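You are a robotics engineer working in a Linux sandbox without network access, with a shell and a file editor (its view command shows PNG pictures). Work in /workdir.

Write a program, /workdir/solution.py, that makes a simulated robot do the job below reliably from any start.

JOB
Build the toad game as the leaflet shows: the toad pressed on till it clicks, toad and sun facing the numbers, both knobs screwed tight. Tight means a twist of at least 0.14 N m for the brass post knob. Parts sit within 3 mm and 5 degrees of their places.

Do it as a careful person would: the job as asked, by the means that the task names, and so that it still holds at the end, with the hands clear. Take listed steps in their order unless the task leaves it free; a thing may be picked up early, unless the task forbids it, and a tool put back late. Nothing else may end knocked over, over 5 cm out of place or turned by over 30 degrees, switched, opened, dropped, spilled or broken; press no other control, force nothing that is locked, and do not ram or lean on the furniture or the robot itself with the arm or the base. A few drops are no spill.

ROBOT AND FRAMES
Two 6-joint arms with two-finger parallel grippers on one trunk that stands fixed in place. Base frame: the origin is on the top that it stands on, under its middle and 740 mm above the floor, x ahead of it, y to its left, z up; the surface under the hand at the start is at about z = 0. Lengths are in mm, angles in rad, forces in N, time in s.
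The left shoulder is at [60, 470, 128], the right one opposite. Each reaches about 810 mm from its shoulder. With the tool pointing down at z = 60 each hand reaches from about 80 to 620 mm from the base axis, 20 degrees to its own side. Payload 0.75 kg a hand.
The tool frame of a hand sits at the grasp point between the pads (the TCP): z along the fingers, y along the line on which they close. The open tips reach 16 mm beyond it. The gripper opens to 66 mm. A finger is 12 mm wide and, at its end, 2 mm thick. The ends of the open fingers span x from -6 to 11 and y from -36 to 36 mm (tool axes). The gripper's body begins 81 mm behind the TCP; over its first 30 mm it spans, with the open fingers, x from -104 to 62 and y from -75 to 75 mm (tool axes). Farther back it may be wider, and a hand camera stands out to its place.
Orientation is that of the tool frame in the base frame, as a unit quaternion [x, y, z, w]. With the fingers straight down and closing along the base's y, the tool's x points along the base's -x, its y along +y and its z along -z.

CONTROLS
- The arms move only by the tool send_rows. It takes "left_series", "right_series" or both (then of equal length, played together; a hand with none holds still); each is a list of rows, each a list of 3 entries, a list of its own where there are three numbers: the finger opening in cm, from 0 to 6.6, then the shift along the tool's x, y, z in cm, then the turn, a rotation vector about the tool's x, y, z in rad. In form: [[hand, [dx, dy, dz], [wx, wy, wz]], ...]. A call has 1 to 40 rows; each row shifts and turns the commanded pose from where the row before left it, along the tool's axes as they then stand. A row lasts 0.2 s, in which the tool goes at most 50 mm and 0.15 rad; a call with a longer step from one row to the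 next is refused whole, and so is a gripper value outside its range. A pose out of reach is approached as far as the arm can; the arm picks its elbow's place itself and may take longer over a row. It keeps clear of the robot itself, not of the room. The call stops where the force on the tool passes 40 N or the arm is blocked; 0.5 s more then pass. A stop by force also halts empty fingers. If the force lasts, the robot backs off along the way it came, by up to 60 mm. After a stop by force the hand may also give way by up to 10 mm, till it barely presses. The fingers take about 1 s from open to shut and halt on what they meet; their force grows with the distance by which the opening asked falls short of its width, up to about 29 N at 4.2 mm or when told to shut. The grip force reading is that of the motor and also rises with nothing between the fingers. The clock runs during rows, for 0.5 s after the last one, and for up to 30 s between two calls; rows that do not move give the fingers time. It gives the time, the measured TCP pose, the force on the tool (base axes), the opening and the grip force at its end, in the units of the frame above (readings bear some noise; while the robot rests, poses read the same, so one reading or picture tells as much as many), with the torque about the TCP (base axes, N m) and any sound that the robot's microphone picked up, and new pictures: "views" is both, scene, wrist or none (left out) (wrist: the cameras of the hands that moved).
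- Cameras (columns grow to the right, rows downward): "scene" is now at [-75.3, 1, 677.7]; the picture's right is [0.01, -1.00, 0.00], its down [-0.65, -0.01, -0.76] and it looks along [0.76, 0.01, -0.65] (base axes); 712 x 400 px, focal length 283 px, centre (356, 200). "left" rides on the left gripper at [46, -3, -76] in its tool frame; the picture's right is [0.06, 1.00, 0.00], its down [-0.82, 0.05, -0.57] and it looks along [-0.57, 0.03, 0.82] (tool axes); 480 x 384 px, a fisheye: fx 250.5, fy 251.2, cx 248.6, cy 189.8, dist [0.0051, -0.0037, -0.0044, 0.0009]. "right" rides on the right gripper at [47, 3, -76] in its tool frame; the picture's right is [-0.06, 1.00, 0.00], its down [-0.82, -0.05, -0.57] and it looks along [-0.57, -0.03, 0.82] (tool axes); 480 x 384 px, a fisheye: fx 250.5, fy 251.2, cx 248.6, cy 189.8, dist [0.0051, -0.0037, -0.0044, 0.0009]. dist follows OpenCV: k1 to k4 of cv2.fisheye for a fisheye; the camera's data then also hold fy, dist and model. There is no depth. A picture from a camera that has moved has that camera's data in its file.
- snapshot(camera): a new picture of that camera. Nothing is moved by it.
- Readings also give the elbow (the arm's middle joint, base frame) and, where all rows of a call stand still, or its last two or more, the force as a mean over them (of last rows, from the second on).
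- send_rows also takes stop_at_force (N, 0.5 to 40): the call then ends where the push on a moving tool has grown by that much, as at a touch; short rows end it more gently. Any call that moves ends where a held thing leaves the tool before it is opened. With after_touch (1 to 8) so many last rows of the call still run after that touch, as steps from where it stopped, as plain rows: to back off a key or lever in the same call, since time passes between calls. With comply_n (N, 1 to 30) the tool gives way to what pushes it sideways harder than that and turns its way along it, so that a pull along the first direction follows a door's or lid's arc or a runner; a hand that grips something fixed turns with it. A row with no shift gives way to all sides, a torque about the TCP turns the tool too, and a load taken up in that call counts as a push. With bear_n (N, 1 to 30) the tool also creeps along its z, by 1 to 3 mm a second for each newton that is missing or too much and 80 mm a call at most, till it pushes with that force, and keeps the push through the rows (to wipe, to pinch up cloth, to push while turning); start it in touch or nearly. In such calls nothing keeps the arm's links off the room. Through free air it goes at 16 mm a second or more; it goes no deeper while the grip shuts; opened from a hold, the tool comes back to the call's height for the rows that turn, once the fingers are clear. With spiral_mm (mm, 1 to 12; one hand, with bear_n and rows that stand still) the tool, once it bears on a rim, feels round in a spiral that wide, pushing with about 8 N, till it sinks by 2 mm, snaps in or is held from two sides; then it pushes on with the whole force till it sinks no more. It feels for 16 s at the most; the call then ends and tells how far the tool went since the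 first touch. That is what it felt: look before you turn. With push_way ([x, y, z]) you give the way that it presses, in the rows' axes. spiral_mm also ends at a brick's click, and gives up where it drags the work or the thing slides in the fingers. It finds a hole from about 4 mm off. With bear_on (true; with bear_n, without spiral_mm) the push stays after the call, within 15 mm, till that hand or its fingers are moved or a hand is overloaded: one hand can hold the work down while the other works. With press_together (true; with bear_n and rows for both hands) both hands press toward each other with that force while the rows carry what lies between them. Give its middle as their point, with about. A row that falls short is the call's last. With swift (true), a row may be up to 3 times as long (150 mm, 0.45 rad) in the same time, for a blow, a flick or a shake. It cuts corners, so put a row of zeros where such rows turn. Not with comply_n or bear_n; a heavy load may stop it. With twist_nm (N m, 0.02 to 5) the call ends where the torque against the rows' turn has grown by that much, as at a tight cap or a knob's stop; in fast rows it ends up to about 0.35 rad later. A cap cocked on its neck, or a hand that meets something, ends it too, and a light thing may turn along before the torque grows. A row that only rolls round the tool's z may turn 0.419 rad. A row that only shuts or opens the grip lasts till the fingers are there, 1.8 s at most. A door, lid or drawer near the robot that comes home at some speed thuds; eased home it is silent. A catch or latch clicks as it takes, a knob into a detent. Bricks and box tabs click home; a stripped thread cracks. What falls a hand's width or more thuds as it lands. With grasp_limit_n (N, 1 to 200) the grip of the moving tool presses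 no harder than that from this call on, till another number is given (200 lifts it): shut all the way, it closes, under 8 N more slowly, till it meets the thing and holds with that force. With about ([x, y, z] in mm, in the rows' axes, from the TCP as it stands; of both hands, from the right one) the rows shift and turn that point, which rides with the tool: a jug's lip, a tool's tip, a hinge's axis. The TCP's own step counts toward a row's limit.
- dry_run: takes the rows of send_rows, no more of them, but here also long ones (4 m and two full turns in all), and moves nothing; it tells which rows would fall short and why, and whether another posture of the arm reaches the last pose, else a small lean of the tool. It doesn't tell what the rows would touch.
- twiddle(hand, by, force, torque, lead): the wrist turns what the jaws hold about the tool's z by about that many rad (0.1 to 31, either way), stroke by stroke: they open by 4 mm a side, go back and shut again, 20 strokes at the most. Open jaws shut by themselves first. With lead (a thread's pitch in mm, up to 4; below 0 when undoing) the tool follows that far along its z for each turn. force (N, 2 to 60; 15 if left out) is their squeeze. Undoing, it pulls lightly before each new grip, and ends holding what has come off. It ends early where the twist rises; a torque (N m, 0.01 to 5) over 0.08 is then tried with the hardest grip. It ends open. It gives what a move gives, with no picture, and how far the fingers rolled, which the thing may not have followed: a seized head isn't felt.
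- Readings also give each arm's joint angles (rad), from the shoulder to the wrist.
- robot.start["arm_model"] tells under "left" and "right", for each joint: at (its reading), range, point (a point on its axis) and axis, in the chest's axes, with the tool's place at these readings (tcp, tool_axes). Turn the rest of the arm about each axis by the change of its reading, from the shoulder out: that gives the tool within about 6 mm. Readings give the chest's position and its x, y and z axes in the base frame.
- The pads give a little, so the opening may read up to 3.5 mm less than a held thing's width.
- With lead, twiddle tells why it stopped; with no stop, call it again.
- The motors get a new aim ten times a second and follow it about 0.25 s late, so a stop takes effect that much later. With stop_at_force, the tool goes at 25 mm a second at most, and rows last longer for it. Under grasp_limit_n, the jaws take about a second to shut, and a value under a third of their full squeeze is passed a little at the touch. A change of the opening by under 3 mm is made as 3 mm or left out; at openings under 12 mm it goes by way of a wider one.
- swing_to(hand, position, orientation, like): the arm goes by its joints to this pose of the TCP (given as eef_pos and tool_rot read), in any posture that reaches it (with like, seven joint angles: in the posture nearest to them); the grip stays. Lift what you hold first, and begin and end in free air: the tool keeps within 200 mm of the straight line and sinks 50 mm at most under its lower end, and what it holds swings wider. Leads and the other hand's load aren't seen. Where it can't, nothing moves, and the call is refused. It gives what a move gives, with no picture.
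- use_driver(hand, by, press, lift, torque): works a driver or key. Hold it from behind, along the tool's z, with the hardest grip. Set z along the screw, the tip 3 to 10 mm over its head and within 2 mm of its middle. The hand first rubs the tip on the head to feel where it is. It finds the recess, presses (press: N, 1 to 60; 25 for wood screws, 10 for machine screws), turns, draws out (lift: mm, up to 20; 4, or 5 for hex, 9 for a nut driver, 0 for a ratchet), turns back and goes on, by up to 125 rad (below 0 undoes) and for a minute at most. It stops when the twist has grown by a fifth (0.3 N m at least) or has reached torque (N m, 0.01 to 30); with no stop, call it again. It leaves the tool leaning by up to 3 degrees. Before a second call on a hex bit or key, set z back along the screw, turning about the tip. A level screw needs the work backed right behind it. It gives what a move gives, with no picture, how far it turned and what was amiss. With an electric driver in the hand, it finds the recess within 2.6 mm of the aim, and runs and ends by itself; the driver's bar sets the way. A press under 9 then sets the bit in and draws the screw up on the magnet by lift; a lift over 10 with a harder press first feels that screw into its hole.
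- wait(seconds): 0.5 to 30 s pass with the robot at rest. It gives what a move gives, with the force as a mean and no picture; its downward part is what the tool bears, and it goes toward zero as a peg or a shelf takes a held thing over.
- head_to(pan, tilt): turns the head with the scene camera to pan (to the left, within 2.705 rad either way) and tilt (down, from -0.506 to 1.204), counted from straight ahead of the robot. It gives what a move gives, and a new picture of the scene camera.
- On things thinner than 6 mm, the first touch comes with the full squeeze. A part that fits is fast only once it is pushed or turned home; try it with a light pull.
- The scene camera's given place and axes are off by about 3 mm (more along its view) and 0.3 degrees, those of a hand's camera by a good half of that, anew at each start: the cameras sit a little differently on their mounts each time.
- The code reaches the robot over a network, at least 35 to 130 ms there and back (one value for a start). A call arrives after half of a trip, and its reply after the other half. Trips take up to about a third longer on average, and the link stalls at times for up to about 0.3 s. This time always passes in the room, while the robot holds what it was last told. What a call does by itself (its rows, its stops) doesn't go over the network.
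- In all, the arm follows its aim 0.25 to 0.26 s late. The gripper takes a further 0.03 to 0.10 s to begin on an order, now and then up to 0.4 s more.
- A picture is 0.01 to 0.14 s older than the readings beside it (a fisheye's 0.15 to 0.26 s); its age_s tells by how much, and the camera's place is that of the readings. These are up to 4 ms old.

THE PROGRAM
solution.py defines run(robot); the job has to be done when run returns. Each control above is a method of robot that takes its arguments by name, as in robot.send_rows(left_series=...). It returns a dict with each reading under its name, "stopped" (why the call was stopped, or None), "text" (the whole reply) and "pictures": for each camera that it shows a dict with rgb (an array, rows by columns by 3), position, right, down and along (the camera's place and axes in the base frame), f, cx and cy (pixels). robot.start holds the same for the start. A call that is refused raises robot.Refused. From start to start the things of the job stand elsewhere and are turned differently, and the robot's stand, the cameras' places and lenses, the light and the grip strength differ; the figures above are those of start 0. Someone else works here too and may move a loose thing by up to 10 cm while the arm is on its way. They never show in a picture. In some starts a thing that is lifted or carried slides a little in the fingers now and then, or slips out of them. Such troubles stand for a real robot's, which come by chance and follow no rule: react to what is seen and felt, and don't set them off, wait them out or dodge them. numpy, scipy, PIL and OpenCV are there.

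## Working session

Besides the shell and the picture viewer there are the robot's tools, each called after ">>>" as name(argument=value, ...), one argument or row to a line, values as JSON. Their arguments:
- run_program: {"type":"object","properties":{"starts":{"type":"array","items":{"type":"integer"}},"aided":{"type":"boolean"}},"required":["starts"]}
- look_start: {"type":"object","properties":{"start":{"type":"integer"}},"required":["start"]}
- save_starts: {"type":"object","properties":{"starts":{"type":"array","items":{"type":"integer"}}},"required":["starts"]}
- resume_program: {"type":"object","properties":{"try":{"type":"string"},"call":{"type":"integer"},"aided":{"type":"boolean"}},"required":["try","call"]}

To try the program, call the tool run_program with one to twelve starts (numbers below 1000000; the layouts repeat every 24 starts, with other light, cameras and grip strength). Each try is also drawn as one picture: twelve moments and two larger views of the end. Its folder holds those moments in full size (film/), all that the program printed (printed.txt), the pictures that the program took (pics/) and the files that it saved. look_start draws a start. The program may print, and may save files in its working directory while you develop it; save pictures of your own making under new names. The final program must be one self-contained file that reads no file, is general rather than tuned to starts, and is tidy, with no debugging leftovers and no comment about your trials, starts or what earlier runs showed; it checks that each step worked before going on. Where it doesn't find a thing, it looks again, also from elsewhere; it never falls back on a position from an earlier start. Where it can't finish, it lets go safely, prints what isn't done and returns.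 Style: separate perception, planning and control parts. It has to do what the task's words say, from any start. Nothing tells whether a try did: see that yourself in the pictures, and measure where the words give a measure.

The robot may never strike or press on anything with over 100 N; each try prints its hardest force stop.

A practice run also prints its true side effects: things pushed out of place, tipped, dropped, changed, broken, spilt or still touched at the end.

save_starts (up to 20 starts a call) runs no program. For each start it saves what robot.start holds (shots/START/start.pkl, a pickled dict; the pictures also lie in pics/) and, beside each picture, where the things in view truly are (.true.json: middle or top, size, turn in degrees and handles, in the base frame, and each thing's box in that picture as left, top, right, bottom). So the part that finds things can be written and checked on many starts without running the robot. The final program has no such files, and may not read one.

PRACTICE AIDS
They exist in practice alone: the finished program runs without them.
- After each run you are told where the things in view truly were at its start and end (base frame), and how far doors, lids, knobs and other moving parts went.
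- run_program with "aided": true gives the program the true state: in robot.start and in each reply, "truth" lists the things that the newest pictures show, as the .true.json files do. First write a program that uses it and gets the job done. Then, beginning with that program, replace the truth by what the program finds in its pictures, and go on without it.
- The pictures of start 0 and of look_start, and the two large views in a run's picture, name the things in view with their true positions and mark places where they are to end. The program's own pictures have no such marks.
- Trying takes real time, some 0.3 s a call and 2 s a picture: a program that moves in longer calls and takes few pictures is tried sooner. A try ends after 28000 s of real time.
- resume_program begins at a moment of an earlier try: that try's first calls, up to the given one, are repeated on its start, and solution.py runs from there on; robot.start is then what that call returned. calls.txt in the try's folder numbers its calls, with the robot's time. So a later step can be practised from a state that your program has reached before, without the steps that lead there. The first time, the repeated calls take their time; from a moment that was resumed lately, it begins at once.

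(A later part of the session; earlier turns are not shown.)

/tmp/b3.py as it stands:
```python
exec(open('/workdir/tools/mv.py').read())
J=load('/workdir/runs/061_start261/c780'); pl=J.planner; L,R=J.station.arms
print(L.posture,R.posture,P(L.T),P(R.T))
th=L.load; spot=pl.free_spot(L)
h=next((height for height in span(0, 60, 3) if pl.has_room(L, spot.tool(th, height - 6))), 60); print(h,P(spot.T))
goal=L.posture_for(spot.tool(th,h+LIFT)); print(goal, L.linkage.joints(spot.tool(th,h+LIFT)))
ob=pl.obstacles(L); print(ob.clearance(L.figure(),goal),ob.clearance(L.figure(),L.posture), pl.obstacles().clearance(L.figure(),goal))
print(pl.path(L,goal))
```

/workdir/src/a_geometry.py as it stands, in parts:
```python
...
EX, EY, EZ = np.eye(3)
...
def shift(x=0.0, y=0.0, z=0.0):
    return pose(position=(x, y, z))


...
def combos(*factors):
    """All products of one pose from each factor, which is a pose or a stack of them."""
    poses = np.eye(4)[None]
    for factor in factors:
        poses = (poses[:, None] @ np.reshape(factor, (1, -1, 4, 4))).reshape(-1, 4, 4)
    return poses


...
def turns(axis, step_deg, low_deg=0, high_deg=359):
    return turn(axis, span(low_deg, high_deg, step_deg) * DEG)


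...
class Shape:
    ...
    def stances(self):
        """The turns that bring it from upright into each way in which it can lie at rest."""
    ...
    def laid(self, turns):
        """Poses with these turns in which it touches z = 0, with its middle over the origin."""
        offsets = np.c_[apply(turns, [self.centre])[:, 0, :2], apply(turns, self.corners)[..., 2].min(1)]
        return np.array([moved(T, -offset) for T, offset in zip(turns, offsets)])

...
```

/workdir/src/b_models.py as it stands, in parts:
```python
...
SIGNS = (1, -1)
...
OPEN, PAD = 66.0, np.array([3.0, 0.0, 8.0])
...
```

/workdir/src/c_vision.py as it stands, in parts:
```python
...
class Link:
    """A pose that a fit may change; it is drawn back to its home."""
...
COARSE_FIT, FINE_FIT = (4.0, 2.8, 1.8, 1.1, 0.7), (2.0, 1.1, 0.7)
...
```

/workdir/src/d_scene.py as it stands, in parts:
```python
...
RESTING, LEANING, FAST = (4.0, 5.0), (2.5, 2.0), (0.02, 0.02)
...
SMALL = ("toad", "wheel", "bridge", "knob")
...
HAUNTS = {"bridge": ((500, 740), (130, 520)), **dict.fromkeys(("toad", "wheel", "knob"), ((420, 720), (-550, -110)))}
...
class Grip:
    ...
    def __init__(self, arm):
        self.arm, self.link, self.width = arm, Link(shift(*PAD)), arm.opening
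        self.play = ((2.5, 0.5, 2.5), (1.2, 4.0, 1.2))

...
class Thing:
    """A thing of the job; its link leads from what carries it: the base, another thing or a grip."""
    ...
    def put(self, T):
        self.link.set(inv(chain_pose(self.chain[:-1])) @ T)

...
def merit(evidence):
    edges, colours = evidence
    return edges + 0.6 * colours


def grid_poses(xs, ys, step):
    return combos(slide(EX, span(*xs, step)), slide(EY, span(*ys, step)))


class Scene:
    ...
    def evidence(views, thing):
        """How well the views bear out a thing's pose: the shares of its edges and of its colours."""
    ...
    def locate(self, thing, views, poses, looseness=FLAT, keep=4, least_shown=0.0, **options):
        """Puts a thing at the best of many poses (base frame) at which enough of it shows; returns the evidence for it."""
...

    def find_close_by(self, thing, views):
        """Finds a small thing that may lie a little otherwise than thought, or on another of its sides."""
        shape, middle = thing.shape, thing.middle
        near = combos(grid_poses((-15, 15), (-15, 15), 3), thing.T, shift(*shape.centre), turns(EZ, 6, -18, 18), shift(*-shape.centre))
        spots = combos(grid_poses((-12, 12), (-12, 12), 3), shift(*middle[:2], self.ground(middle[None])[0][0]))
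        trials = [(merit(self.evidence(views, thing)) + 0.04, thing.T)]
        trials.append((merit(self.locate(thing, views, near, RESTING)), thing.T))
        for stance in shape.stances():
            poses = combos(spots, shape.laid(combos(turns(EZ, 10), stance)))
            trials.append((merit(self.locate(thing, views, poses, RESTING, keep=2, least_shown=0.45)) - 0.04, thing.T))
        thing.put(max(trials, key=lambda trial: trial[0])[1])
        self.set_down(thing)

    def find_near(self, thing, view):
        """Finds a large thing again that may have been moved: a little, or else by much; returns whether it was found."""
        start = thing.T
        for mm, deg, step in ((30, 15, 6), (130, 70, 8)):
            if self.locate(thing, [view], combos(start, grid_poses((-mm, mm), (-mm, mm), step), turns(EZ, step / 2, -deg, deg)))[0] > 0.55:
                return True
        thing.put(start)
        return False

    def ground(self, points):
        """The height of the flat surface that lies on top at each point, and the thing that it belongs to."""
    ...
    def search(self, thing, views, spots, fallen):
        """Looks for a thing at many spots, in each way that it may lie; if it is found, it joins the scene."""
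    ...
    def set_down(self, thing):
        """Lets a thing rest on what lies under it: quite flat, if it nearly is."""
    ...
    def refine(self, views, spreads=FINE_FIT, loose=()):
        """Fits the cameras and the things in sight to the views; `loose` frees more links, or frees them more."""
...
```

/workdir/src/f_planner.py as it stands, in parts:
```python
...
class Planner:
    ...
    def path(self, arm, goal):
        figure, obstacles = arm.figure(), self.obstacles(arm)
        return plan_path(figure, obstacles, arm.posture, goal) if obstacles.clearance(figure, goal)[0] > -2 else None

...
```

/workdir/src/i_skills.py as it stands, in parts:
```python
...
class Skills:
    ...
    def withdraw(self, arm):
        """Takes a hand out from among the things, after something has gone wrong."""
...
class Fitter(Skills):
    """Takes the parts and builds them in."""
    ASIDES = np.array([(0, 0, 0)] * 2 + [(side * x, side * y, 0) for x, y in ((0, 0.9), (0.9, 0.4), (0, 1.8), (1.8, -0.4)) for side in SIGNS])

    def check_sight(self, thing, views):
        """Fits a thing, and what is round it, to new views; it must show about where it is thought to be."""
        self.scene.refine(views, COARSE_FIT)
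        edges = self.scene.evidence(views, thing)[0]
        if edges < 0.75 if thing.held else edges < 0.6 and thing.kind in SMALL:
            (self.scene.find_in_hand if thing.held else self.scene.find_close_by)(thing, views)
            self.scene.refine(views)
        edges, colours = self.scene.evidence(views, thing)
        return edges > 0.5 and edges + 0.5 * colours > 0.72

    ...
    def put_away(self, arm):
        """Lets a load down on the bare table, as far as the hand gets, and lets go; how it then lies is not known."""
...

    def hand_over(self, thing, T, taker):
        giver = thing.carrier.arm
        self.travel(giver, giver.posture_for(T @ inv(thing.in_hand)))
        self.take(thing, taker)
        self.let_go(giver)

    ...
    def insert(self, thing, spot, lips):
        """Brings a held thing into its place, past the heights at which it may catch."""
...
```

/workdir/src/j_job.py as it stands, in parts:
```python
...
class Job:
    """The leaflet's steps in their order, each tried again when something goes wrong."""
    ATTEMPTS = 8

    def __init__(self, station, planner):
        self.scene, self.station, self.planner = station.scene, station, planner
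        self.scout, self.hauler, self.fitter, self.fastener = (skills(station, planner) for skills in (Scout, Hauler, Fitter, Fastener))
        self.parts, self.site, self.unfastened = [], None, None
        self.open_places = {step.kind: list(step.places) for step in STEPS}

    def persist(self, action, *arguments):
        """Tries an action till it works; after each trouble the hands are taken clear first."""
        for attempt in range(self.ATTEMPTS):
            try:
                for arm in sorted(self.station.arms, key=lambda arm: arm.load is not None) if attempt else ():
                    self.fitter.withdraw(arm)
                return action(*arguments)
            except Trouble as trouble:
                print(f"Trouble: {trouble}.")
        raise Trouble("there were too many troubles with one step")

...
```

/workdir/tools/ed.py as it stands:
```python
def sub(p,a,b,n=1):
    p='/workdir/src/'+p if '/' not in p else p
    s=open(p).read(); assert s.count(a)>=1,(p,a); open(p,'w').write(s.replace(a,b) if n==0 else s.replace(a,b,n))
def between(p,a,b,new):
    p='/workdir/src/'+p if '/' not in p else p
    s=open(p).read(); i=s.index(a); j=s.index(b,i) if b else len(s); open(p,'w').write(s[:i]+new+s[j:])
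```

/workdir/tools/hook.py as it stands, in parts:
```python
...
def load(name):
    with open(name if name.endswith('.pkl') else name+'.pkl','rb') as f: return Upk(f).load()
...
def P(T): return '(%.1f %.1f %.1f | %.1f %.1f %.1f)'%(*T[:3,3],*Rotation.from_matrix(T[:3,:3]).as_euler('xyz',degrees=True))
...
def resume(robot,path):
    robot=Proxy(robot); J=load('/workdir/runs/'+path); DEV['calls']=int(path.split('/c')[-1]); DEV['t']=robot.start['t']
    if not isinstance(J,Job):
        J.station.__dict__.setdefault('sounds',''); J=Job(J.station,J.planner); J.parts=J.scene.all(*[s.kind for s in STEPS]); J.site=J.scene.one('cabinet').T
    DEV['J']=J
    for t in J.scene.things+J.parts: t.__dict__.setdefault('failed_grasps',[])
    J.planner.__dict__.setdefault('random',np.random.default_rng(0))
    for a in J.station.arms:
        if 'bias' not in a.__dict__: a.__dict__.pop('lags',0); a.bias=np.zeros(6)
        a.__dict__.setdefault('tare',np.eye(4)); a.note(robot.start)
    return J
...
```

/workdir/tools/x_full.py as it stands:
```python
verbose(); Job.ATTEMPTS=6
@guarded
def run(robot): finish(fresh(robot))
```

```bash
cd /workdir; python3 - <<'E'
import sys; sys.path.insert(0,'/workdir/tools')
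from ed import *
between('d_scene.py','''    def find_close_by(self, thing, views):''','''    def find_near(self, thing, view):''','''    def find_close_by(self, thing, views):
        """Finds a small thing that may lie a little otherwise than thought, or on another of its sides."""
        shape, middle, start = thing.shape, thing.middle, thing.T
        near = combos(grid_poses((-15, 15), (-15, 15), 3), start, shift(*shape.centre), turns(EZ, 6, -18, 18), shift(*-shape.centre))
        spots = combos(grid_poses((-18, 18), (-18, 18), 3), shift(*middle[:2], self.ground(middle[None])[0][0]))
        trials = [(merit(self.evidence(views, thing)) + 0.04, start)]
        trials.append((merit(self.locate(thing, views, near, RESTING)), thing.T))
        for stance in shape.stances():
            poses = combos(spots, shape.laid(combos(turns(EZ, 10), stance)))
            trials.append((merit(self.locate(thing, views, poses, RESTING, keep=2, least_shown=0.45)) - 0.04, thing.T))
        best = max(trials, key=lambda trial: trial[0])[1]
        thing.put(best)
        if best is not start:
            self.set_down(thing)

''')
sub('i_skills.py','''        if edges < 0.75 if thing.held else edges < 0.6 and thing.kind in SMALL:
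            (self.scene.find_in_hand if thing.held else self.scene.find_close_by)(thing, views)
            self.scene.refine(views)
''','''        if edges < (0.75 if thing.held else self.SURE_EDGES.get(thing.kind, 0)):
            (self.scene.find_in_hand if thing.held else self.scene.find_close_by)(thing, views)
            self.scene.refine(views, FINE_FIT if thing.held else COARSE_FIT[1:])
''')
sub('i_skills.py','''for side in SIGNS])

    def check_sight''','''for side in SIGNS])
    SURE_EDGES = {"toad": 0.6, "wheel": 0.72, "bridge": 0.72, "knob": 0.72}

    def check_sight''')
sub('i_skills.py','''    def hand_over(self, thing, T, taker):''','''    def recover(self, arm):
        """Takes a hand clear after a trouble; a small thing that gives trouble again and again is set down, to be taken anew."""
        self.withdraw(arm)
        if arm.load is not None and arm.load.kind in SMALL:
            arm.load.carrier.troubles += 1
            if arm.load.carrier.troubles >= 3:
                self.put_away(arm)

    def hand_over(self, thing, T, taker):''')
sub('d_scene.py','''        self.arm, self.link, self.width = arm, Link(shift(*PAD)), arm.opening
''','''        self.arm, self.link, self.width, self.troubles = arm, Link(shift(*PAD)), arm.opening, 0
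''')
sub('j_job.py','''                    self.fitter.withdraw(arm)
                return action''','''                    self.fitter.recover(arm)
                return action''')
sub('j_job.py','ATTEMPTS = 8','ATTEMPTS = 10')
E
sed -i 's/Job.ATTEMPTS=6/Job.ATTEMPTS=8/' tools/x_full.py
sed -i "s/    for t in J.scene.things+J.parts: t.__dict__.setdefault('failed_grasps',\[\])/    for t in J.scene.things+J.parts:\n        t.__dict__.setdefault('failed_grasps',[])\n        if t.held: t.carrier.__dict__.setdefault('troubles',0)/" tools/hook.py
python3 /tmp/b3.py; cat > /tmp/b5.py <<'E'
exec(open('/workdir/tools/mv.py').read())
R='/workdir/runs/061_start261/'
J=load(R+'c45'); sc=J.scene
vs=[load(R+'v%03d'%n) for n in (17,20,45)]
for v in vs: v.items=[i for i in v.items if not(isinstance(i,Thing) and i.kind=='bridge')]
sc.things=[t for t in sc.things if t.kind!='bridge']
for k in range(2):
    th=Thing('bridge'); t=time.time(); print(sc.search(th,vs,sc.spots(*HAUNTS['bridge'],5),False),P(th.T),np.round(sc.evidence(vs,th),2),time.time()-t)
E
python3 /tmp/b5.py; tools/lg.sh 061_start258 360 420 200 | grep -v "slow swing"
```

```text
[0.98 0.44 1.19 0.27 0.54 0.04] [ 0.   -0.4   1.93 -0.    1.61  0.  ] (395.0 -82.0 247.6 | -151.6 51.9 148.3) (298.6 -470.0 240.1 | -179.8 0.2 179.9)
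0.0 (326.0 506.3 34.1 | 135.7 -61.7 -110.8)
[-0.28  0.42  1.81  0.27  1.88 -2.53] [-0.28  0.42  1.81  0.27  1.88 -2.53]
[25.46] [40.] [25.46]
[array([0.98, 0.44, 1.19, 0.27, 0.54, 0.04]), array([0.98, 0.32, 1.19, 0.27, 0.54, 0.04]), array([-0.28,  0.12,  1.81,  0.27,  1.88, -2.53]), array([-0.28,  0.42,  1.81,  0.27,  1.88, -2.53])]
True (579.5 295.3 5.0 | 0.0 0.0 -64.3) [0.82 0.91] 11.506428003311157
True (546.5 220.2 5.0 | 0.0 0.0 -113.9) [0.83 0.94] 11.39321494102478
[362 534 791] lowered (1.05 0.99 -1.40 | -0.11 -0.11 0.07) [0.8 0.7 0.4]
[366 536 797] watch x 0.2..0.5 y -1.2..-0.8 z 2.4..3.1 | x -0.0..0.0 y 0.0..0.1 z 0.8..1.5 [0.9  0.98]
[368 538 800] lowered (1.65 0.31 -2.32 | -0.20 0.05 -0.16) [0.9 0.1 2. ]
[368 538 800] INSERTED deck x 0.6..0.8 y -0.5..-0.2 z -0.0..0.9
[374 544 810] watch x 0.6..0.8 y -0.5..-0.2 z -0.0..0.9 | x 0.4..0.5 y -0.9..-0.7 z 0.5..1.0 [0.91 0.97]
[374 544 811] sight deck True [0.91 0.97] (429.7 36.5 58.7 | 0.1 -0.0 90.5) x 0.4..0.5 y -0.9..-0.7 z 0.6..0.9
[374 544 811]   true cabinet [425.0, 38.0, 59.0] 91.0 0 [0.0, 117.0] believed (428.9 36.1 0.0 | -0.0 -0.0 90.5) [429.  36.  58.]
[374 544 811]   true deck [426.0, 39.0, 75.0] 91.0 0 [58.0, 92.0] believed (428.9 36.1 58.0 | -0.0 -0.0 90.5) [429.  36.  75.]
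[374 544 811] ===== ferry knob
[375 544 814] table [('cabinet', 0.93), ('deck tray', 0.95), ('leaflet', 0.86), ('board tray', 0.95)]
[375 544 823] ROUTE knob right rest 15.1 pad[ 2  0 13] lean40 w25 (370.0 67.5 66.0 | 0.0 0.0 -75.0) None
[380 567 841] sight knob True [0.82 0.9 ] (647.8 -368.0 5.0 | 0.0 0.0 0.4) 
[383 570 844] sight knob True [0.84 0.92] (647.9 -368.0 5.0 | 0.0 0.0 0.3) 
[389 575 854] settle miss right 6.9 [2.7 2.2 5.8] [3.  1.  9.3] q [ 0.22  0.59  1.57 -0.44  0.32 -2.56] dq [  3.  -5.  -5. -11.  -5.   3.] bias [ 4. -3. -4. -6. -2.  3.]
[389 575 854] PRINT Trouble: the hand did not get round the knob.
[394 580 861] table [('cabinet', 0.94), ('deck tray', 0.94), ('leaflet', 0.85), ('board tray', 0.94)]
[394 580 868] ROUTE knob right rest 18.1 pad[-2  1 12] lean30 w25 (362.5 80.0 66.0 | 0.0 0.0 60.0) None
[398 596 880] sight knob True [0.84 0.87] (647.9 -369.0 5.0 | -0.0 0.0 0.4) 
[399 598 882] settle miss right 2.6 [-1.2 -1.  -2. ] [-6.4 -2.3  0.9] q [ 0.31  0.68  1.26 -0.48  0.91  1.07] dq [-2. -0.  6.  4. -2. -0.] bias [ 2. -2.  0. -4. -2.  5.]
[401 599 884] sight knob True [0.83 0.89] (648.8 -368.9 5.0 | -0.0 -0.0 0.5) 
[405 603 889] settle miss right 1.5 [-0.2  1.3  0.6] [-3.4  0.   4.5] q [ 0.3   0.73  1.22 -0.49  0.89  1.07] dq [ 3.  1. -4. -0.  6. -3.] bias [ 3. -3. -1. -1. -1.  4.]
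[406 604 891] fingers 0 [25.3]
[409 606 895] sight knob True [0.83 0.97] (650.3 -371.8 25.0 | -0.2 -1.4 0.1) 
[409 606 903] ROUTE knob right rest 11.9 pad[-5  4 11] lean28 w25 (362.5 80.0 66.0 | 0.0 0.0 90.0) None
[413 623 922] sight knob True [0.79 0.9 ] (361.2 79.3 87.4 | 0.7 1.5 90.1) 
[416 630 933] in hand (0.51 -0.44 1.30 | -0.17 0.65 -0.18)
[416 630 933] sight knob True [0.82 0.87] (360.6 76.9 89.0 | -0.0 3.9 89.8) 
[416 630 933] observed 2 x -3.0..-2.4 y 3.0..3.1 z 22.9..22.9 (-0.48 -0.45 -0.20 | 1.13 0.45 -0.17) [0.93 0.92]
```

```bash
cd /workdir; grep "true cabinet" runs/061_start258/log.txt | cut -c1-150; grep -n "=====\|slow follow\|Trouble" runs/061_start258/log.txt | tail -14 | cut -c1-150; grep -h "slow follow" runs/061*/log.txt
```

```text
[46 157 247]   true cabinet [554.0, 49.0, 59.0] 84.0 0 [0.0, 117.0] believed (558.3 47.5 0.0 | -0.0 -0.0 83.7) [558.  48.  58.]
[75 219 338]   true cabinet [425.0, 38.0, 59.0] 91.0 0 [0.0, 117.0] believed (429.8 36.9 0.0 | -0.0 -0.0 90.6) [430.  37.  58.]
[157 305 463]   true cabinet [425.0, 38.0, 59.0] 91.0 0 [0.0, 117.0] believed (430.6 36.1 0.0 | -0.0 -0.0 90.4) [431.  36.  58.]
[247 412 615]   true cabinet [425.0, 38.0, 59.0] 91.0 0 [0.0, 117.0] believed (430.4 36.8 -0.0 | -0.0 -0.0 90.4) [430.  37.  58.]
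[374 544 811]   true cabinet [425.0, 38.0, 59.0] 91.0 0 [0.0, 117.0] believed (428.9 36.1 0.0 | -0.0 -0.0 90.5) [429.  36.  58.]
[508 757 1119]   true cabinet [425.0, 38.0, 59.0] 91.0 0 [0.0, 117.0] believed (430.2 36.0 0.0 | -0.0 0.0 90.6) [430.  36.  58.]
[574 863 1255]   true cabinet [425.0, 38.0, 59.0] 91.0 0 [0.0, 117.0] believed (429.5 36.9 0.0 | -0.0 0.0 90.5) [429.  37.  58.]
[627 932 1366]   true cabinet [425.0, 38.0, 59.0] 91.0 0 [0.0, 117.0] believed (430.2 37.0 0.0 | -0.0 0.0 90.5) [430.  37.  58.]
[689 1011 1473]   true cabinet [425.0, 38.0, 59.0] 91.0 0 [0.0, 117.0] believed (431.8 37.0 0.0 | -0.0 0.0 90.3) [432.  37.  58.]
[1005 1295 2163]   true cabinet [411.0, 50.0, 59.0] 84.0 0 [0.0, 117.0] believed (416.0 47.5 0.0 | -0.0 -0.0 83.9) [416.  48.  58.]
[1061 1354 2255]   true cabinet [411.0, 50.0, 59.0] 84.0 0 [0.0, 117.0] believed (416.1 47.5 0.0 | -0.0 -0.0 83.9) [416.  47.  58.]
[1138 1457 2411]   true cabinet [411.0, 50.0, 59.0] 84.0 0 [0.0, 117.0] believed (416.1 48.4 0.0 | 0.0 -0.0 83.9) [416.  48.  58.]
141:[374 544 811] ===== ferry knob
148:[389 575 854] PRINT Trouble: the hand did not get round the knob.
175:[457 693 1019] ===== build_in toad
201:[519 784 1144] ===== build_in wheel
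224:[574 863 1255] ===== build_in bridge
252:[627 932 1366] ===== build_in bridge
278:[689 1011 1473] ===== build_in sun board
362:[1005 1295 2163] ===== build_in side board
389:[1061 1354 2255] ===== build_in side board
416:[1138 1457 2411] ===== build_in knob
441:[1191 1548 2622] slow follow rise 0.4 [  0.4  -1.2 -14.1]
482:[1285 1684 2932] ===== build_in knob
501:[1332 1745 3049] slow follow rise 0.2 [  1.8   1.6 -13.3]
543:[1430 1890 3349] ===== clear_hands ()
[1217 1697 2686] slow follow rise 1.7 [ -0.7   0.6 -12.9]
[1371 1905 3131] slow follow rise 2.3 [ -2.8   2.8 -14. ]
[955 1451 2232] slow follow rise -0.0 [  1.9  -1.8 -12.8]
[1100 1668 2699] slow follow rise 2.0 [ -0.1  -0.6 -13.4]
[913 1363 2049] slow follow rise 0.9 [  0.1  -2.4 -13.1]
[1115 1645 2600] slow follow rise 0.9 [  0.9  -1.4 -13.8]
[1041 1577 2358] slow follow rise 0.0 [  1.6  -3.2 -13.3]
[1189 1796 2843] slow follow rise 1.1 [ -0.9  -0.8 -13.9]
[1191 1548 2622] slow follow rise 0.4 [  0.4  -1.2 -14.1]
[1332 1745 3049] slow follow rise 0.2 [  1.8   1.6 -13.3]
```

```bash
cd /workdir; sed -n 278,361p runs/061_start258/log.txt | grep -v "slow swing" | cut -c1-190
```

```text
[689 1011 1473] ===== build_in sun board
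[689 1011 1473] CHECKPOINT
[690 1011 1476] table [('cabinet', 0.93), ('deck tray', 0.93), ('leaflet', 0.83), ('board tray', 0.93)]
[690 1011 1476] ROUTE sun board left fit 1.0 pad[ 0  0 94] lean15 w6 (331.4 35.8 66.0 | -0.0 -0.0 90.4) None
[694 1023 1484] sight sun board True [0.94 0.82] (415.6 355.1 5.0 | -0.0 -0.0 90.8) 
[697 1026 1487] sight sun board True [0.95 0.85] (415.1 355.4 5.0 | 0.0 0.0 90.2) 
[700 1030 1490] fingers 0 [5.1]
[703 1032 1494] sight sun board True [0.94 0.72] (413.9 353.3 32.7 | -0.1 0.6 90.6) 
[703 1032 1494] ROUTE sun board left fit 1.1 pad[ 3  1 88] lean14 w5 (331.4 35.8 66.0 | -0.0 -0.0 90.4) None
[707 1038 1503] sight sun board True [0.94 0.73] (331.2 35.1 120.8 | 0.2 0.1 90.3) 
[713 1047 1520] in hand (0.15 0.54 -0.71 | 0.04 -0.63 0.08)
[713 1047 1521] sight sun board True [0.87 0.88] (331.0 39.8 116.6 | -0.1 -0.6 90.0) 
[713 1047 1521] observed 3 x 4.5..4.6 y -1.4..0.7 z 49.4..51.7 (0.13 -0.86 -0.02 | -0.14 0.04 0.14) [0.88 0.74]
[722 1057 1537] watch x -0.5..-0.5 y -0.1..0.3 z 43.2..43.3 | x -0.7..-0.7 y -0.1..0.3 z 43.6..43.9 [0.83 0.73]
[727 1062 1546] lowered (-0.18 0.03 -0.14 | -0.13 0.10 0.16) [ 5.  -7.4  1.1]
[731 1064 1553] watch x 0.0..0.0 y -0.2..0.6 z 32.9..33.3 | x -2.2..-2.2 y -0.3..0.1 z 35.3..36.9 [0.86 0.71]
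[739 1071 1566] watch x 0.0..0.0 y -0.5..-0.5 z 42.9..43.0 | x -0.2..-0.2 y -0.6..-0.3 z 43.8..44.0 [0.88 0.69]
[744 1075 1576] lowered (3.76 0.95 -6.28 | 0.47 1.00 0.47) [ 4.8 -9.2  5.2]
[748 1078 1583] watch x -3.7..-3.7 y -0.7..0.7 z 38.2..42.2 | x -1.4..-1.4 y -0.4..0.5 z 38.7..41.5 [0.83 0.7 ]
[757 1085 1596] watch x 0.2..0.2 y 0.4..0.8 z 43.2..43.9 | x -0.4..-0.4 y 0.2..0.2 z 43.6..44.4 [0.86 0.69]
[762 1090 1605] lowered (5.73 1.12 -1.47 | 0.52 0.82 0.74) [ 4.4 -8.1  7. ]
[766 1092 1611] watch x -6.5..-6.4 y -0.2..2.1 z 34.5..37.9 | x -3.3..-3.1 y -0.1..0.1 z 35.5..44.4 [0.83 0.71]
[773 1098 1626] settle miss left 1.2 [ 0.1 -0.9  0.7] [-0.3 -3.2  4.2] q [0.92 0.32 1.27 0.22 1.29 2.47] dq [ 0.  0. -2.  2. -1. -1.] bias [ 3. -3.  4. -3. -6.  5.]
[777 1101 1633] watch x -1.2..-1.2 y -1.1..-0.9 z 43.4..44.2 | x 0.1..0.2 y -1.3..-0.3 z 41.6..46.3 [0.83 0.69]
[782 1106 1644] lowered (5.68 1.34 -7.16 | 0.20 0.78 0.43) [ 5.4 -9.7  6.5]
[786 1108 1652] watch x -4.0..-4.0 y -0.7..0.6 z 40.3..43.5 | x -0.3..-0.1 y -0.6..-0.0 z 38.2..46.5 [0.8  0.76]
[793 1114 1669] settle miss left 2.5 [-0.6 -1.9  1.9] [  6.9 -12.4   2.9] q [0.91 0.27 1.36 0.27 1.19 2.42] dq [ 3. -1. -3.  1. -4.  0.] bias [ 4. -4. -4.  1. -6.  1.]
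[797 1116 1676] watch x -1.6..-1.6 y 0.5..0.9 z 44.2..45.8 | x -1.2..-1.2 y 0.2..0.8 z 45.5..48.2 [0.64 0.74]
[804 1123 1693] settle miss left 4.3 [-1.4 -3.   3.3] [  5.2 -13.5  11.4] q [0.9  0.25 1.39 0.3  1.16 2.4 ] dq [ 3. -3. -3.  9. -7. -5.] bias [ 6. -6. -6.  6. -6. -2.]
[808 1125 1701] watch x -3.4..-3.4 y 1.1..2.2 z 44.8..48.2 | x -1.8..-1.7 y 0.3..0.9 z 44.7..48.7 [0.58 0.75]
[820 1136 1725] settle miss left 4.6 [-1.3 -3.3  4.1] [  5.1 -13.   13.4] q [0.89 0.24 1.42 0.33 1.13 2.37] dq [ 5. -4. -4.  6. -7. -3.] bias [ 6. -6. -6.  6. -6. -4.]
[824 1138 1733] watch x -3.7..-3.6 y 0.8..1.8 z 45.5..49.0 | x -2.6..-2.6 y 0.6..1.6 z 48.3..49.7 [0.53 0.74]
[834 1148 1756] settle miss left 5.0 [-2.5 -3.9  2.9] [  2.9 -11.    9.5] q [0.89 0.23 1.45 0.36 1.1  2.35] dq [ 8. -3. -2.  4. -9. -1.] bias [ 6. -6. -6.  6. -6. -6.]
[838 1150 1765] watch x -4.1..-4.0 y 1.9..3.1 z 44.6..47.5 | x -5.5..-5.5 y 1.3..2.1 z 45.7..49.4 [0.57 0.78]
[844 1156 1780] lowered (10.90 1.74 -4.04 | 0.89 2.00 0.77) [  6.3 -14.   13.3]
[848 1159 1787] watch x -9.9..-9.8 y -0.1..0.9 z 38.1..46.4 | x -2.7..-1.7 y -0.2..0.8 z 33.1..53.8 [0.73 0.75]
[856 1167 1806] settle miss left 4.7 [-3.4 -2.4 -0.4] [  4.1 -13.    2.8] q [0.85 0.19 1.58 0.49 0.98 2.21] dq [ 8.  1.  0.  2. -1. -4.] bias [ 6. -6. -6.  6. -6. -6.]
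[860 1170 1813] watch x -3.5..-3.4 y 1.8..4.3 z 42.5..42.8 | x -5.5..-4.8 y -2.2..0.6 z 38.8..54.8 [0.63 0.9 ]
[866 1176 1832] settle miss left 6.5 [-4.4 -2.3 -0.8] [ 1.7 -8.8  7.3] q [0.82 0.15 1.67 0.62 0.93 2.06] dq [  7.   1.   4.  11.   0. -12.] bias [ 6. -6. -6.  6. -6. -6.]
[870 1181 1850] in hand (0.00 0.00 0.00 | 0.00 0.00 0.00)
[870 1181 1850] sight sun board True [0.68 0.74] (327.7 45.8 98.3 | 1.0 -10.2 87.3) 
[870 1181 1850] watch x -3.7..-3.6 y 2.9..6.0 z 41.8..42.8 | x -3.1..0.7 y -0.9..0.7 z 11.6..52.9 [0.68 0.74]
[878 1192 1882] settle miss left 5.7 [-4.1 -4.4  3.6] [  2.7 -12.5   8.4] q [0.75 0.08 1.83 0.91 0.85 1.75] dq [ 10.  -1.  -3.  15.  -1. -15.] bias [ 6. -6. -6.  6. -6. -6.]
[882 1194 1891] watch x -6.7..-6.6 y 1.5..4.9 z 45.3..48.6 | x -0.5..0.8 y -0.0..0.9 z 34.0..58.7 [0.59 0.83]
[888 1201 1914] settle miss left 5.5 [-3.  -4.   5.1] [  4.6 -15.7  12.3] q [0.71 0.08 1.9  1.12 0.86 1.53] dq [  9.  -4.  -3.  15.  -2. -19.] bias [ 6. -6. -6.  6. -6. -6.]
[892 1203 1924] watch x -6.4..-6.3 y -0.0..3.0 z 46.7..50.4 | x -2.0..-1.1 y -0.8..-0.5 z 36.0..56.7 [0.61 0.81]
[901 1212 1948] lowered (14.57 2.18 0.13 | 0.46 1.28 1.62) [  4.8 -12.9  12.3]
[905 1214 1956] watch x -9.9..-9.8 y -1.2..0.3 z 43.6..49.0 | x -8.3..-8.2 y 0.8..2.0 z 41.2..47.1 [0.51 0.77]
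[914 1222 1980] settle miss left 3.4 [-0.8 -2.2  4.2] [  4.6 -11.9  11.1] q [0.68 0.07 1.97 1.3  0.86 1.34] dq [  3.  -3.  -2.  16.   0. -13.] bias [ 14. -10. -10.  23.  -7. -27.]
[918 1224 1989] in hand (-5.63 2.42 -10.91 | 0.36 6.71 0.00)
[918 1224 1990] sight sun board True [0.77 0.84] (320.6 61.1 100.2 | -2.7 -2.0 84.8) 
[918 1224 1990] watch x -3.4..-3.3 y 1.5..2.2 z 45.8..49.2 | x 4.5..4.7 y -0.4..2.3 z 30.0..38.4 [0.77 0.84]
[927 1234 2017] settle miss left 5.1 [ 2.8  3.7 -3.6] [ 2.7 -0.4 -2.8] q [0.65 0.09 1.94 1.31 0.92 1.38] dq [-10.   2.   2. -14.   2.  20.] bias [ 1. -6. -2.  5. -6. -6.]
[931 1236 2024] watch x 5.1..5.2 y -0.6..1.9 z 37.7..40.7 | x 4.9..5.1 y 1.2..4.5 z 38.2..43.0 [0.78 0.86]
[939 1243 2038] settle miss left 1.3 [-0.8  0.1 -1. ] [ 2.  -2.  -2.4] q [0.66 0.09 1.95 1.34 0.91 1.32] dq [ 1.  1.  1. -3.  1.  4.] bias [ 2. -6.  1. -3. -5.  1.]
[943 1245 2043] watch x 0.3..0.3 y 2.8..3.1 z 41.6..42.3 | x -0.5..-0.5 y 3.2..4.3 z 41.8..43.5 [0.63 0.82]
[949 1250 2053] watch x -0.4..-0.4 y 1.3..1.4 z 42.0..42.1 | x 0.1..0.1 y 0.9..1.7 z 42.0..43.0 [0.77 0.85]
[954 1256 2066] lowered (1.72 -1.14 -0.40 | -0.07 0.17 0.07) [1.4 0.9 4.5]
[958 1258 2074] watch x -0.7..-0.7 y 0.4..0.8 z 34.4..35.1 | x -5.8..-5.4 y 0.3..2.7 z 27.8..41.0 [0.88 0.83]
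[966 1265 2089] watch x 0.4..0.4 y -2.1..-1.8 z 42.7..42.8 | x -0.3..-0.3 y -2.1..-1.9 z 43.3..43.8 [0.85 0.83]
[971 1269 2099] lowered (6.71 -0.97 -3.06 | 0.39 0.96 -0.17) [-1.7  3.6  7.7]
[975 1272 2107] watch x -2.2..-2.1 y -3.8..-2.1 z 38.7..42.6 | x -0.9..-0.9 y -3.9..-2.0 z 39.5..40.9 [0.86 0.85]
[981 1276 2116] watch x 1.6..1.6 y -0.9..-0.4 z 42.9..43.0 | x 2.1..2.1 y -0.6..-0.2 z 42.7..44.1 [0.83 0.85]
[986 1281 2126] lowered (4.59 0.17 -0.36 | 0.06 0.27 0.24) [-0.2 -2.6  4.6]
[990 1283 2134] watch x -0.5..-0.5 y -0.7..-0.5 z 36.7..37.9 | x 0.6..0.6 y -0.1..0.3 z 33.6..36.3 [0.85 0.86]
[999 1291 2152] lowered (2.67 -0.93 -1.09 | 0.13 0.17 0.05) [-0.7  1.3  3.9]
[999 1291 2152] INSERTED sun board x -0.5..-0.5 y -1.3..-0.9 z 0.1..0.8
[1005 1295 2162] watch x -0.5..-0.5 y -1.3..-0.9 z 0.1..0.8 | x -0.1..-0.1 y -0.6..-0.4 z 0.4..0.8 [0.88 0.92]
[1005 1295 2163] sight sun board True [0.88 0.92] (318.0 57.9 66.6 | -0.0 0.1 83.9) x -0.1..-0.1 y -0.6..-0.4 z 0.4..0.8
[1005 1295 2163]   true cabinet [411.0, 50.0, 59.0] 84.0 0 [0.0, 117.0] believed (416.0 47.5 0.0 | -0.0 -0.0 83.9) [416.  48.  58.]
[1005 1295 2163]   true sun board [313.0, 61.0, 119.0] 84.0 0 [66.0, 172.0] believed (317.4 58.1 66.0 | -0.0 -0.0 83.9) [317.  58. 119.]
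```

```bash
cd /workdir; sed -n 1,68p src/b_models.py; sed -n 125,160p src/b_models.py; ls runs/061_start258/v7[0-9][0-9].png | tr '\n' ' ' | sed 's/runs.061_start258.//g'
```

```text
# =============================================================================
# MODELS: each thing stands on z = 0 of its own frame; the game's front is -y
# =============================================================================
SIGNS = (1, -1)
HALF_TURN = turn(EZ, math.pi)
FLOOR_Z, LEDGE_Z, WALL_Z, POST_Z, STUD_Z = 10.0, 58.0, 66.0, 106.0, 117.0
TRAY_Z, RIM_Z, DECK_REST_Z, WHEEL_HUB_Z = 5.0, 12.0, 23.0, 10.8
POSTS = [np.array([122.0 * a, 98.0 * b]) for a in SIGNS for b in SIGNS]
RACKS = {"sun board": (122,), "side board": (76, 30), "divider": (-16, -62)}


def cabinet_shape():
    def wood(xs, ys, zs, side=1):
        return box(np.multiply(xs, side), ys, zs, "wood")

    solids = [wood((-100, 100), (-78, 78), (0, FLOOR_Z)), wood((-134, 134), (86.2, 110), (0, WALL_Z)),
              wood((-110.2, 110.2), (78, 86.2), (0, LEDGE_Z)), wood((-110.2, 110.2), (-110, -78), (0, 30)),
              wood((-110.2, 110.2), (-110, -86.2), (LEDGE_Z, WALL_Z))]
    upper = (WALL_Z, POST_Z)
    for side in SIGNS:
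        solids += [wood(*ranges, side) for ranges in (
            ((110.2, 134), (-110, 86.2), (0, WALL_Z)), ((100, 110.2), (-86.2, 78), (0, LEDGE_Z)),
            ((110.2, 118.5), (86.2, 95.6), upper), ((125.5, 134), (86.2, 94), upper),
            ((117, 134), (94, 110), upper), ((110.2, 117), (102.6, 110), upper),
            ((110.2, 118.5), (-94, -86.2), upper), ((125.5, 134), (-94, -86.2), upper), ((110.2, 134), (-110, -94), upper))]
        for rib in ((26, 30.6), (39.6, 44)):
            solids += [wood(rib, (68.4, 78), (FLOOR_Z, 50), side), wood(rib, (-78, -68.4), (FLOOR_Z, 30), side)]
        solids.append(lathe([(2.8, POST_Z), (2.8, STUD_Z - 1.5), (1.8, STUD_Z - 0.5)], "brass", shift(124.6 * side, 101), sides=12))
    return Shape(solids, 2.5)


def deck_shape():
    peg = [(a * half, 30 + b * half, z) for a in SIGNS for b in SIGNS for half, z in ((7, 8), (7, 18.2), (5.7, 19.8))]
    solids = [box((-109, 109), (-85, 85), (0, 8), "green"), Solid(peg, "brass")]
    for side in SIGNS:
        solids += [lathe([(2.9, 8), (2.9, 15.8), (1.9, 17)], "brass", shift(x * side, -45), sides=12) for x in (44, 96)]
        xs = (21.5 * side, 25.5 * side)
        solids.append(box(xs, (-54, -36), (8, 23.2), "brass"))
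        prong = ((3.1, 23.2), (9, 23.2), (9, 33.8), (5.9, 33.8), (3.1, 28.5))
        solids += [Solid([(x, y * half - 45, z) for x in xs for y, z in prong], "brass") for half in SIGNS]
    holes = [(70 * a, 45 * b, 15.8, 0, 8) for a in SIGNS for b in SIGNS] + [(0, -45, 17.7, 0, 8)]
    return Shape(solids, 2.0, holes)


def board_shape(length, heights, colour, dome=None, prints=()):
    """A board as it shows, which is a little less than its size, for its edges are rounded."""
    solids, height = [box((-length / 2, length / 2), (-3, 3), heights, colour), *prints], heights[1]
    for angles in np.linspace(0, math.pi / 2, 13)[np.add.outer((0, 4, 8), range(5))] if dome else ():
        outline = [(side * dome[0] * math.cos(a), height + dome[1] * math.sin(a)) for a in angles for side in SIGNS]
        solids.append(prism(outline, (-3, 3), colour))
    return Shape(solids, 2.0, symmetries=() if prints else [HALF_TURN])


def toad_shape():
    def lump(radii, centre, pitch_deg=0, colour="brass"):
        return ellipsoid(radii, colour, shift(*centre) @ turn(EX, pitch_deg * DEG))

    solids = [lathe([(22.6, 0), (22.6, 15.7)], "brass", sides=32), lump((17.4, 21.6, 13.6), (0, 3.1, 28.9), -34),
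              lump((15.6, 12.7, 5.8), (0, -15, 47.2), -29), lump((14.4, 9.1, 4.8), (0, -19.8, 33.9), 19),
              lump((12, 8.9, 4.9), (0, -17, 41.4), colour="dark")]
    for side in SIGNS:
        solids += [lump((5.9, 12.2, 6.4), (16.9 * side, 7, 19.9)), lump((4.5, 4.5, 10.4), (11.7 * side, -12.8, 22)),
                   lump((4.3, 3.9, 4.2), (9.7 * side, -10.7, 52.2))]
    return Shape(solids, 2.0)


def wheel_shape():
    hub = shift(z=WHEEL_HUB_Z)
def hand_shape(opening):
    body = [((-22, 28), (-72, 72), (-112, -80)), ((-30, 24), (-30, 30), (-225, -112)), ((-104, -30), (-23, 23), (-148, -104))]
    return Shape(finger_solids(opening) + [box(*ranges, "dark", edges=False) for ranges in body], 3.0)


SUN = lathe([(18.5, 3), (18.5, 3.05)], "yellow", shift(z=57.5) @ turn(EX, math.pi / 2))
LUGS = [box((54 * a, 66 * a), (y + 3.6 * b, y + 9.6 * b), (TRAY_Z, 19), "pale")
        for ys in RACKS.values() for y in ys for a in SIGNS for b in SIGNS]
BARS = [box((30 * side, 40 * side), (-25, 125), (TRAY_Z, DECK_REST_Z), "pale") for side in SIGNS]
SHAPES = {
    "cabinet": cabinet_shape(), "deck": deck_shape(), "toad": toad_shape(), "wheel": wheel_shape(),
    "bridge": bridge_shape(), "knob": knob_shape(), "leaflet": leaflet_shape(),
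    "divider": board_shape(153.6, (0.6, 46), "pale"), "side board": board_shape(185, (1.5, 39.2), "red", (50, 14)),
    "sun board": board_shape(232, (0.7, 39.6), "cream", (72, 66), [SUN]),
    "board tray": tray_shape(LUGS), "deck tray": tray_shape(BARS),
}
SHAPES["full board tray"] = tray_shape([Solid(solid.corners, solid.colour, shift(0, y, TRAY_Z)) for kind, ys in RACKS.items()
                                        for y in ys for solid in SHAPES[kind].solids if solid is not SUN])

# The leaflet's steps in their order: the part, what it goes on, its places there, and the heights over them at which it may catch.
Step = collections.namedtuple("Step", "kind base places lips")
STEPS = [
    Step("divider", "cabinet", [flat(35 * side, 0, math.pi / 2, FLOOR_Z) for side in SIGNS], (48, 40, 20)),
    Step("deck", "cabinet", [shift(z=LEDGE_Z)], (48, 8)),
    Step("toad", "deck", [shift(0, 30, 8)], (12,)),
    Step("wheel", "deck", [shift(0, -45, 14.8)], (19,)),
    Step("bridge", "deck", [shift(70 * side, -45, 8) for side in SIGNS], (9,)),
    Step("sun board", "cabinet", [shift(0, 99.1, WALL_Z)], (40,)),
    Step("side board", "cabinet", [flat(122 * side, 0, math.pi / 2, WALL_Z) for side in SIGNS], (40,)),
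    Step("knob", "cabinet", [shift(124.6 * side, 101, POST_Z) for side in SIGNS], (12,)),
]

# The room round the head's post, out of which the robot would steer an arm by itself.
TRUNK_SHAPE = Shape([box((-150, 90), (-250, 250), (0, 900), "dark", edges=False)], 200)
UPPER_ARM_SHAPE = Shape([box((-24, 24), (-24, 24), (0, 300), "dark", edges=False), box((-30, 90), (-42, 42), (265, 335), "dark", edges=False)], 30)
FOREARM_SHAPE = Shape([box((-half, half), (-half, half), zs, "dark", edges=False) for half, zs in ((38, (0, 80)), (24, (80, 190)), (38, (190, 330)))], 30)
v703.png v707.png v710.png v713.png v720.png v722.png v729.png v731.png v737.png v739.png v746.png v748.png v755.png v757.png v764.png v766.png v775.png v777.png v784.png v786.png v795.png v797.png 
```

```bash
cd /workdir; python3 tools/mm.py 061_start258 2 1 720 722 729 731; cat tools/mm.py
```

```text
import sys,cv2,numpy as np
d=sys.argv[1]; cols=int(sys.argv[2]); sc=float(sys.argv[3]); ims=[cv2.resize(cv2.imread('/workdir/runs/%s/v%s.png'%(d,n)),None,fx=sc,fy=sc,interpolation=cv2.INTER_AREA) for n in sys.argv[4:]]
h=max(i.shape[0] for i in ims); w=max(i.shape[1] for i in ims); M=np.zeros((-(-len(ims)//cols)*h,cols*w,3),np.uint8)
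for k,i in enumerate(ims): M[k//cols*h:k//cols*h+i.shape[0],k%cols*w:k%cols*w+i.shape[1]]=i
cv2.imwrite('/workdir/view/a.png',M)
```

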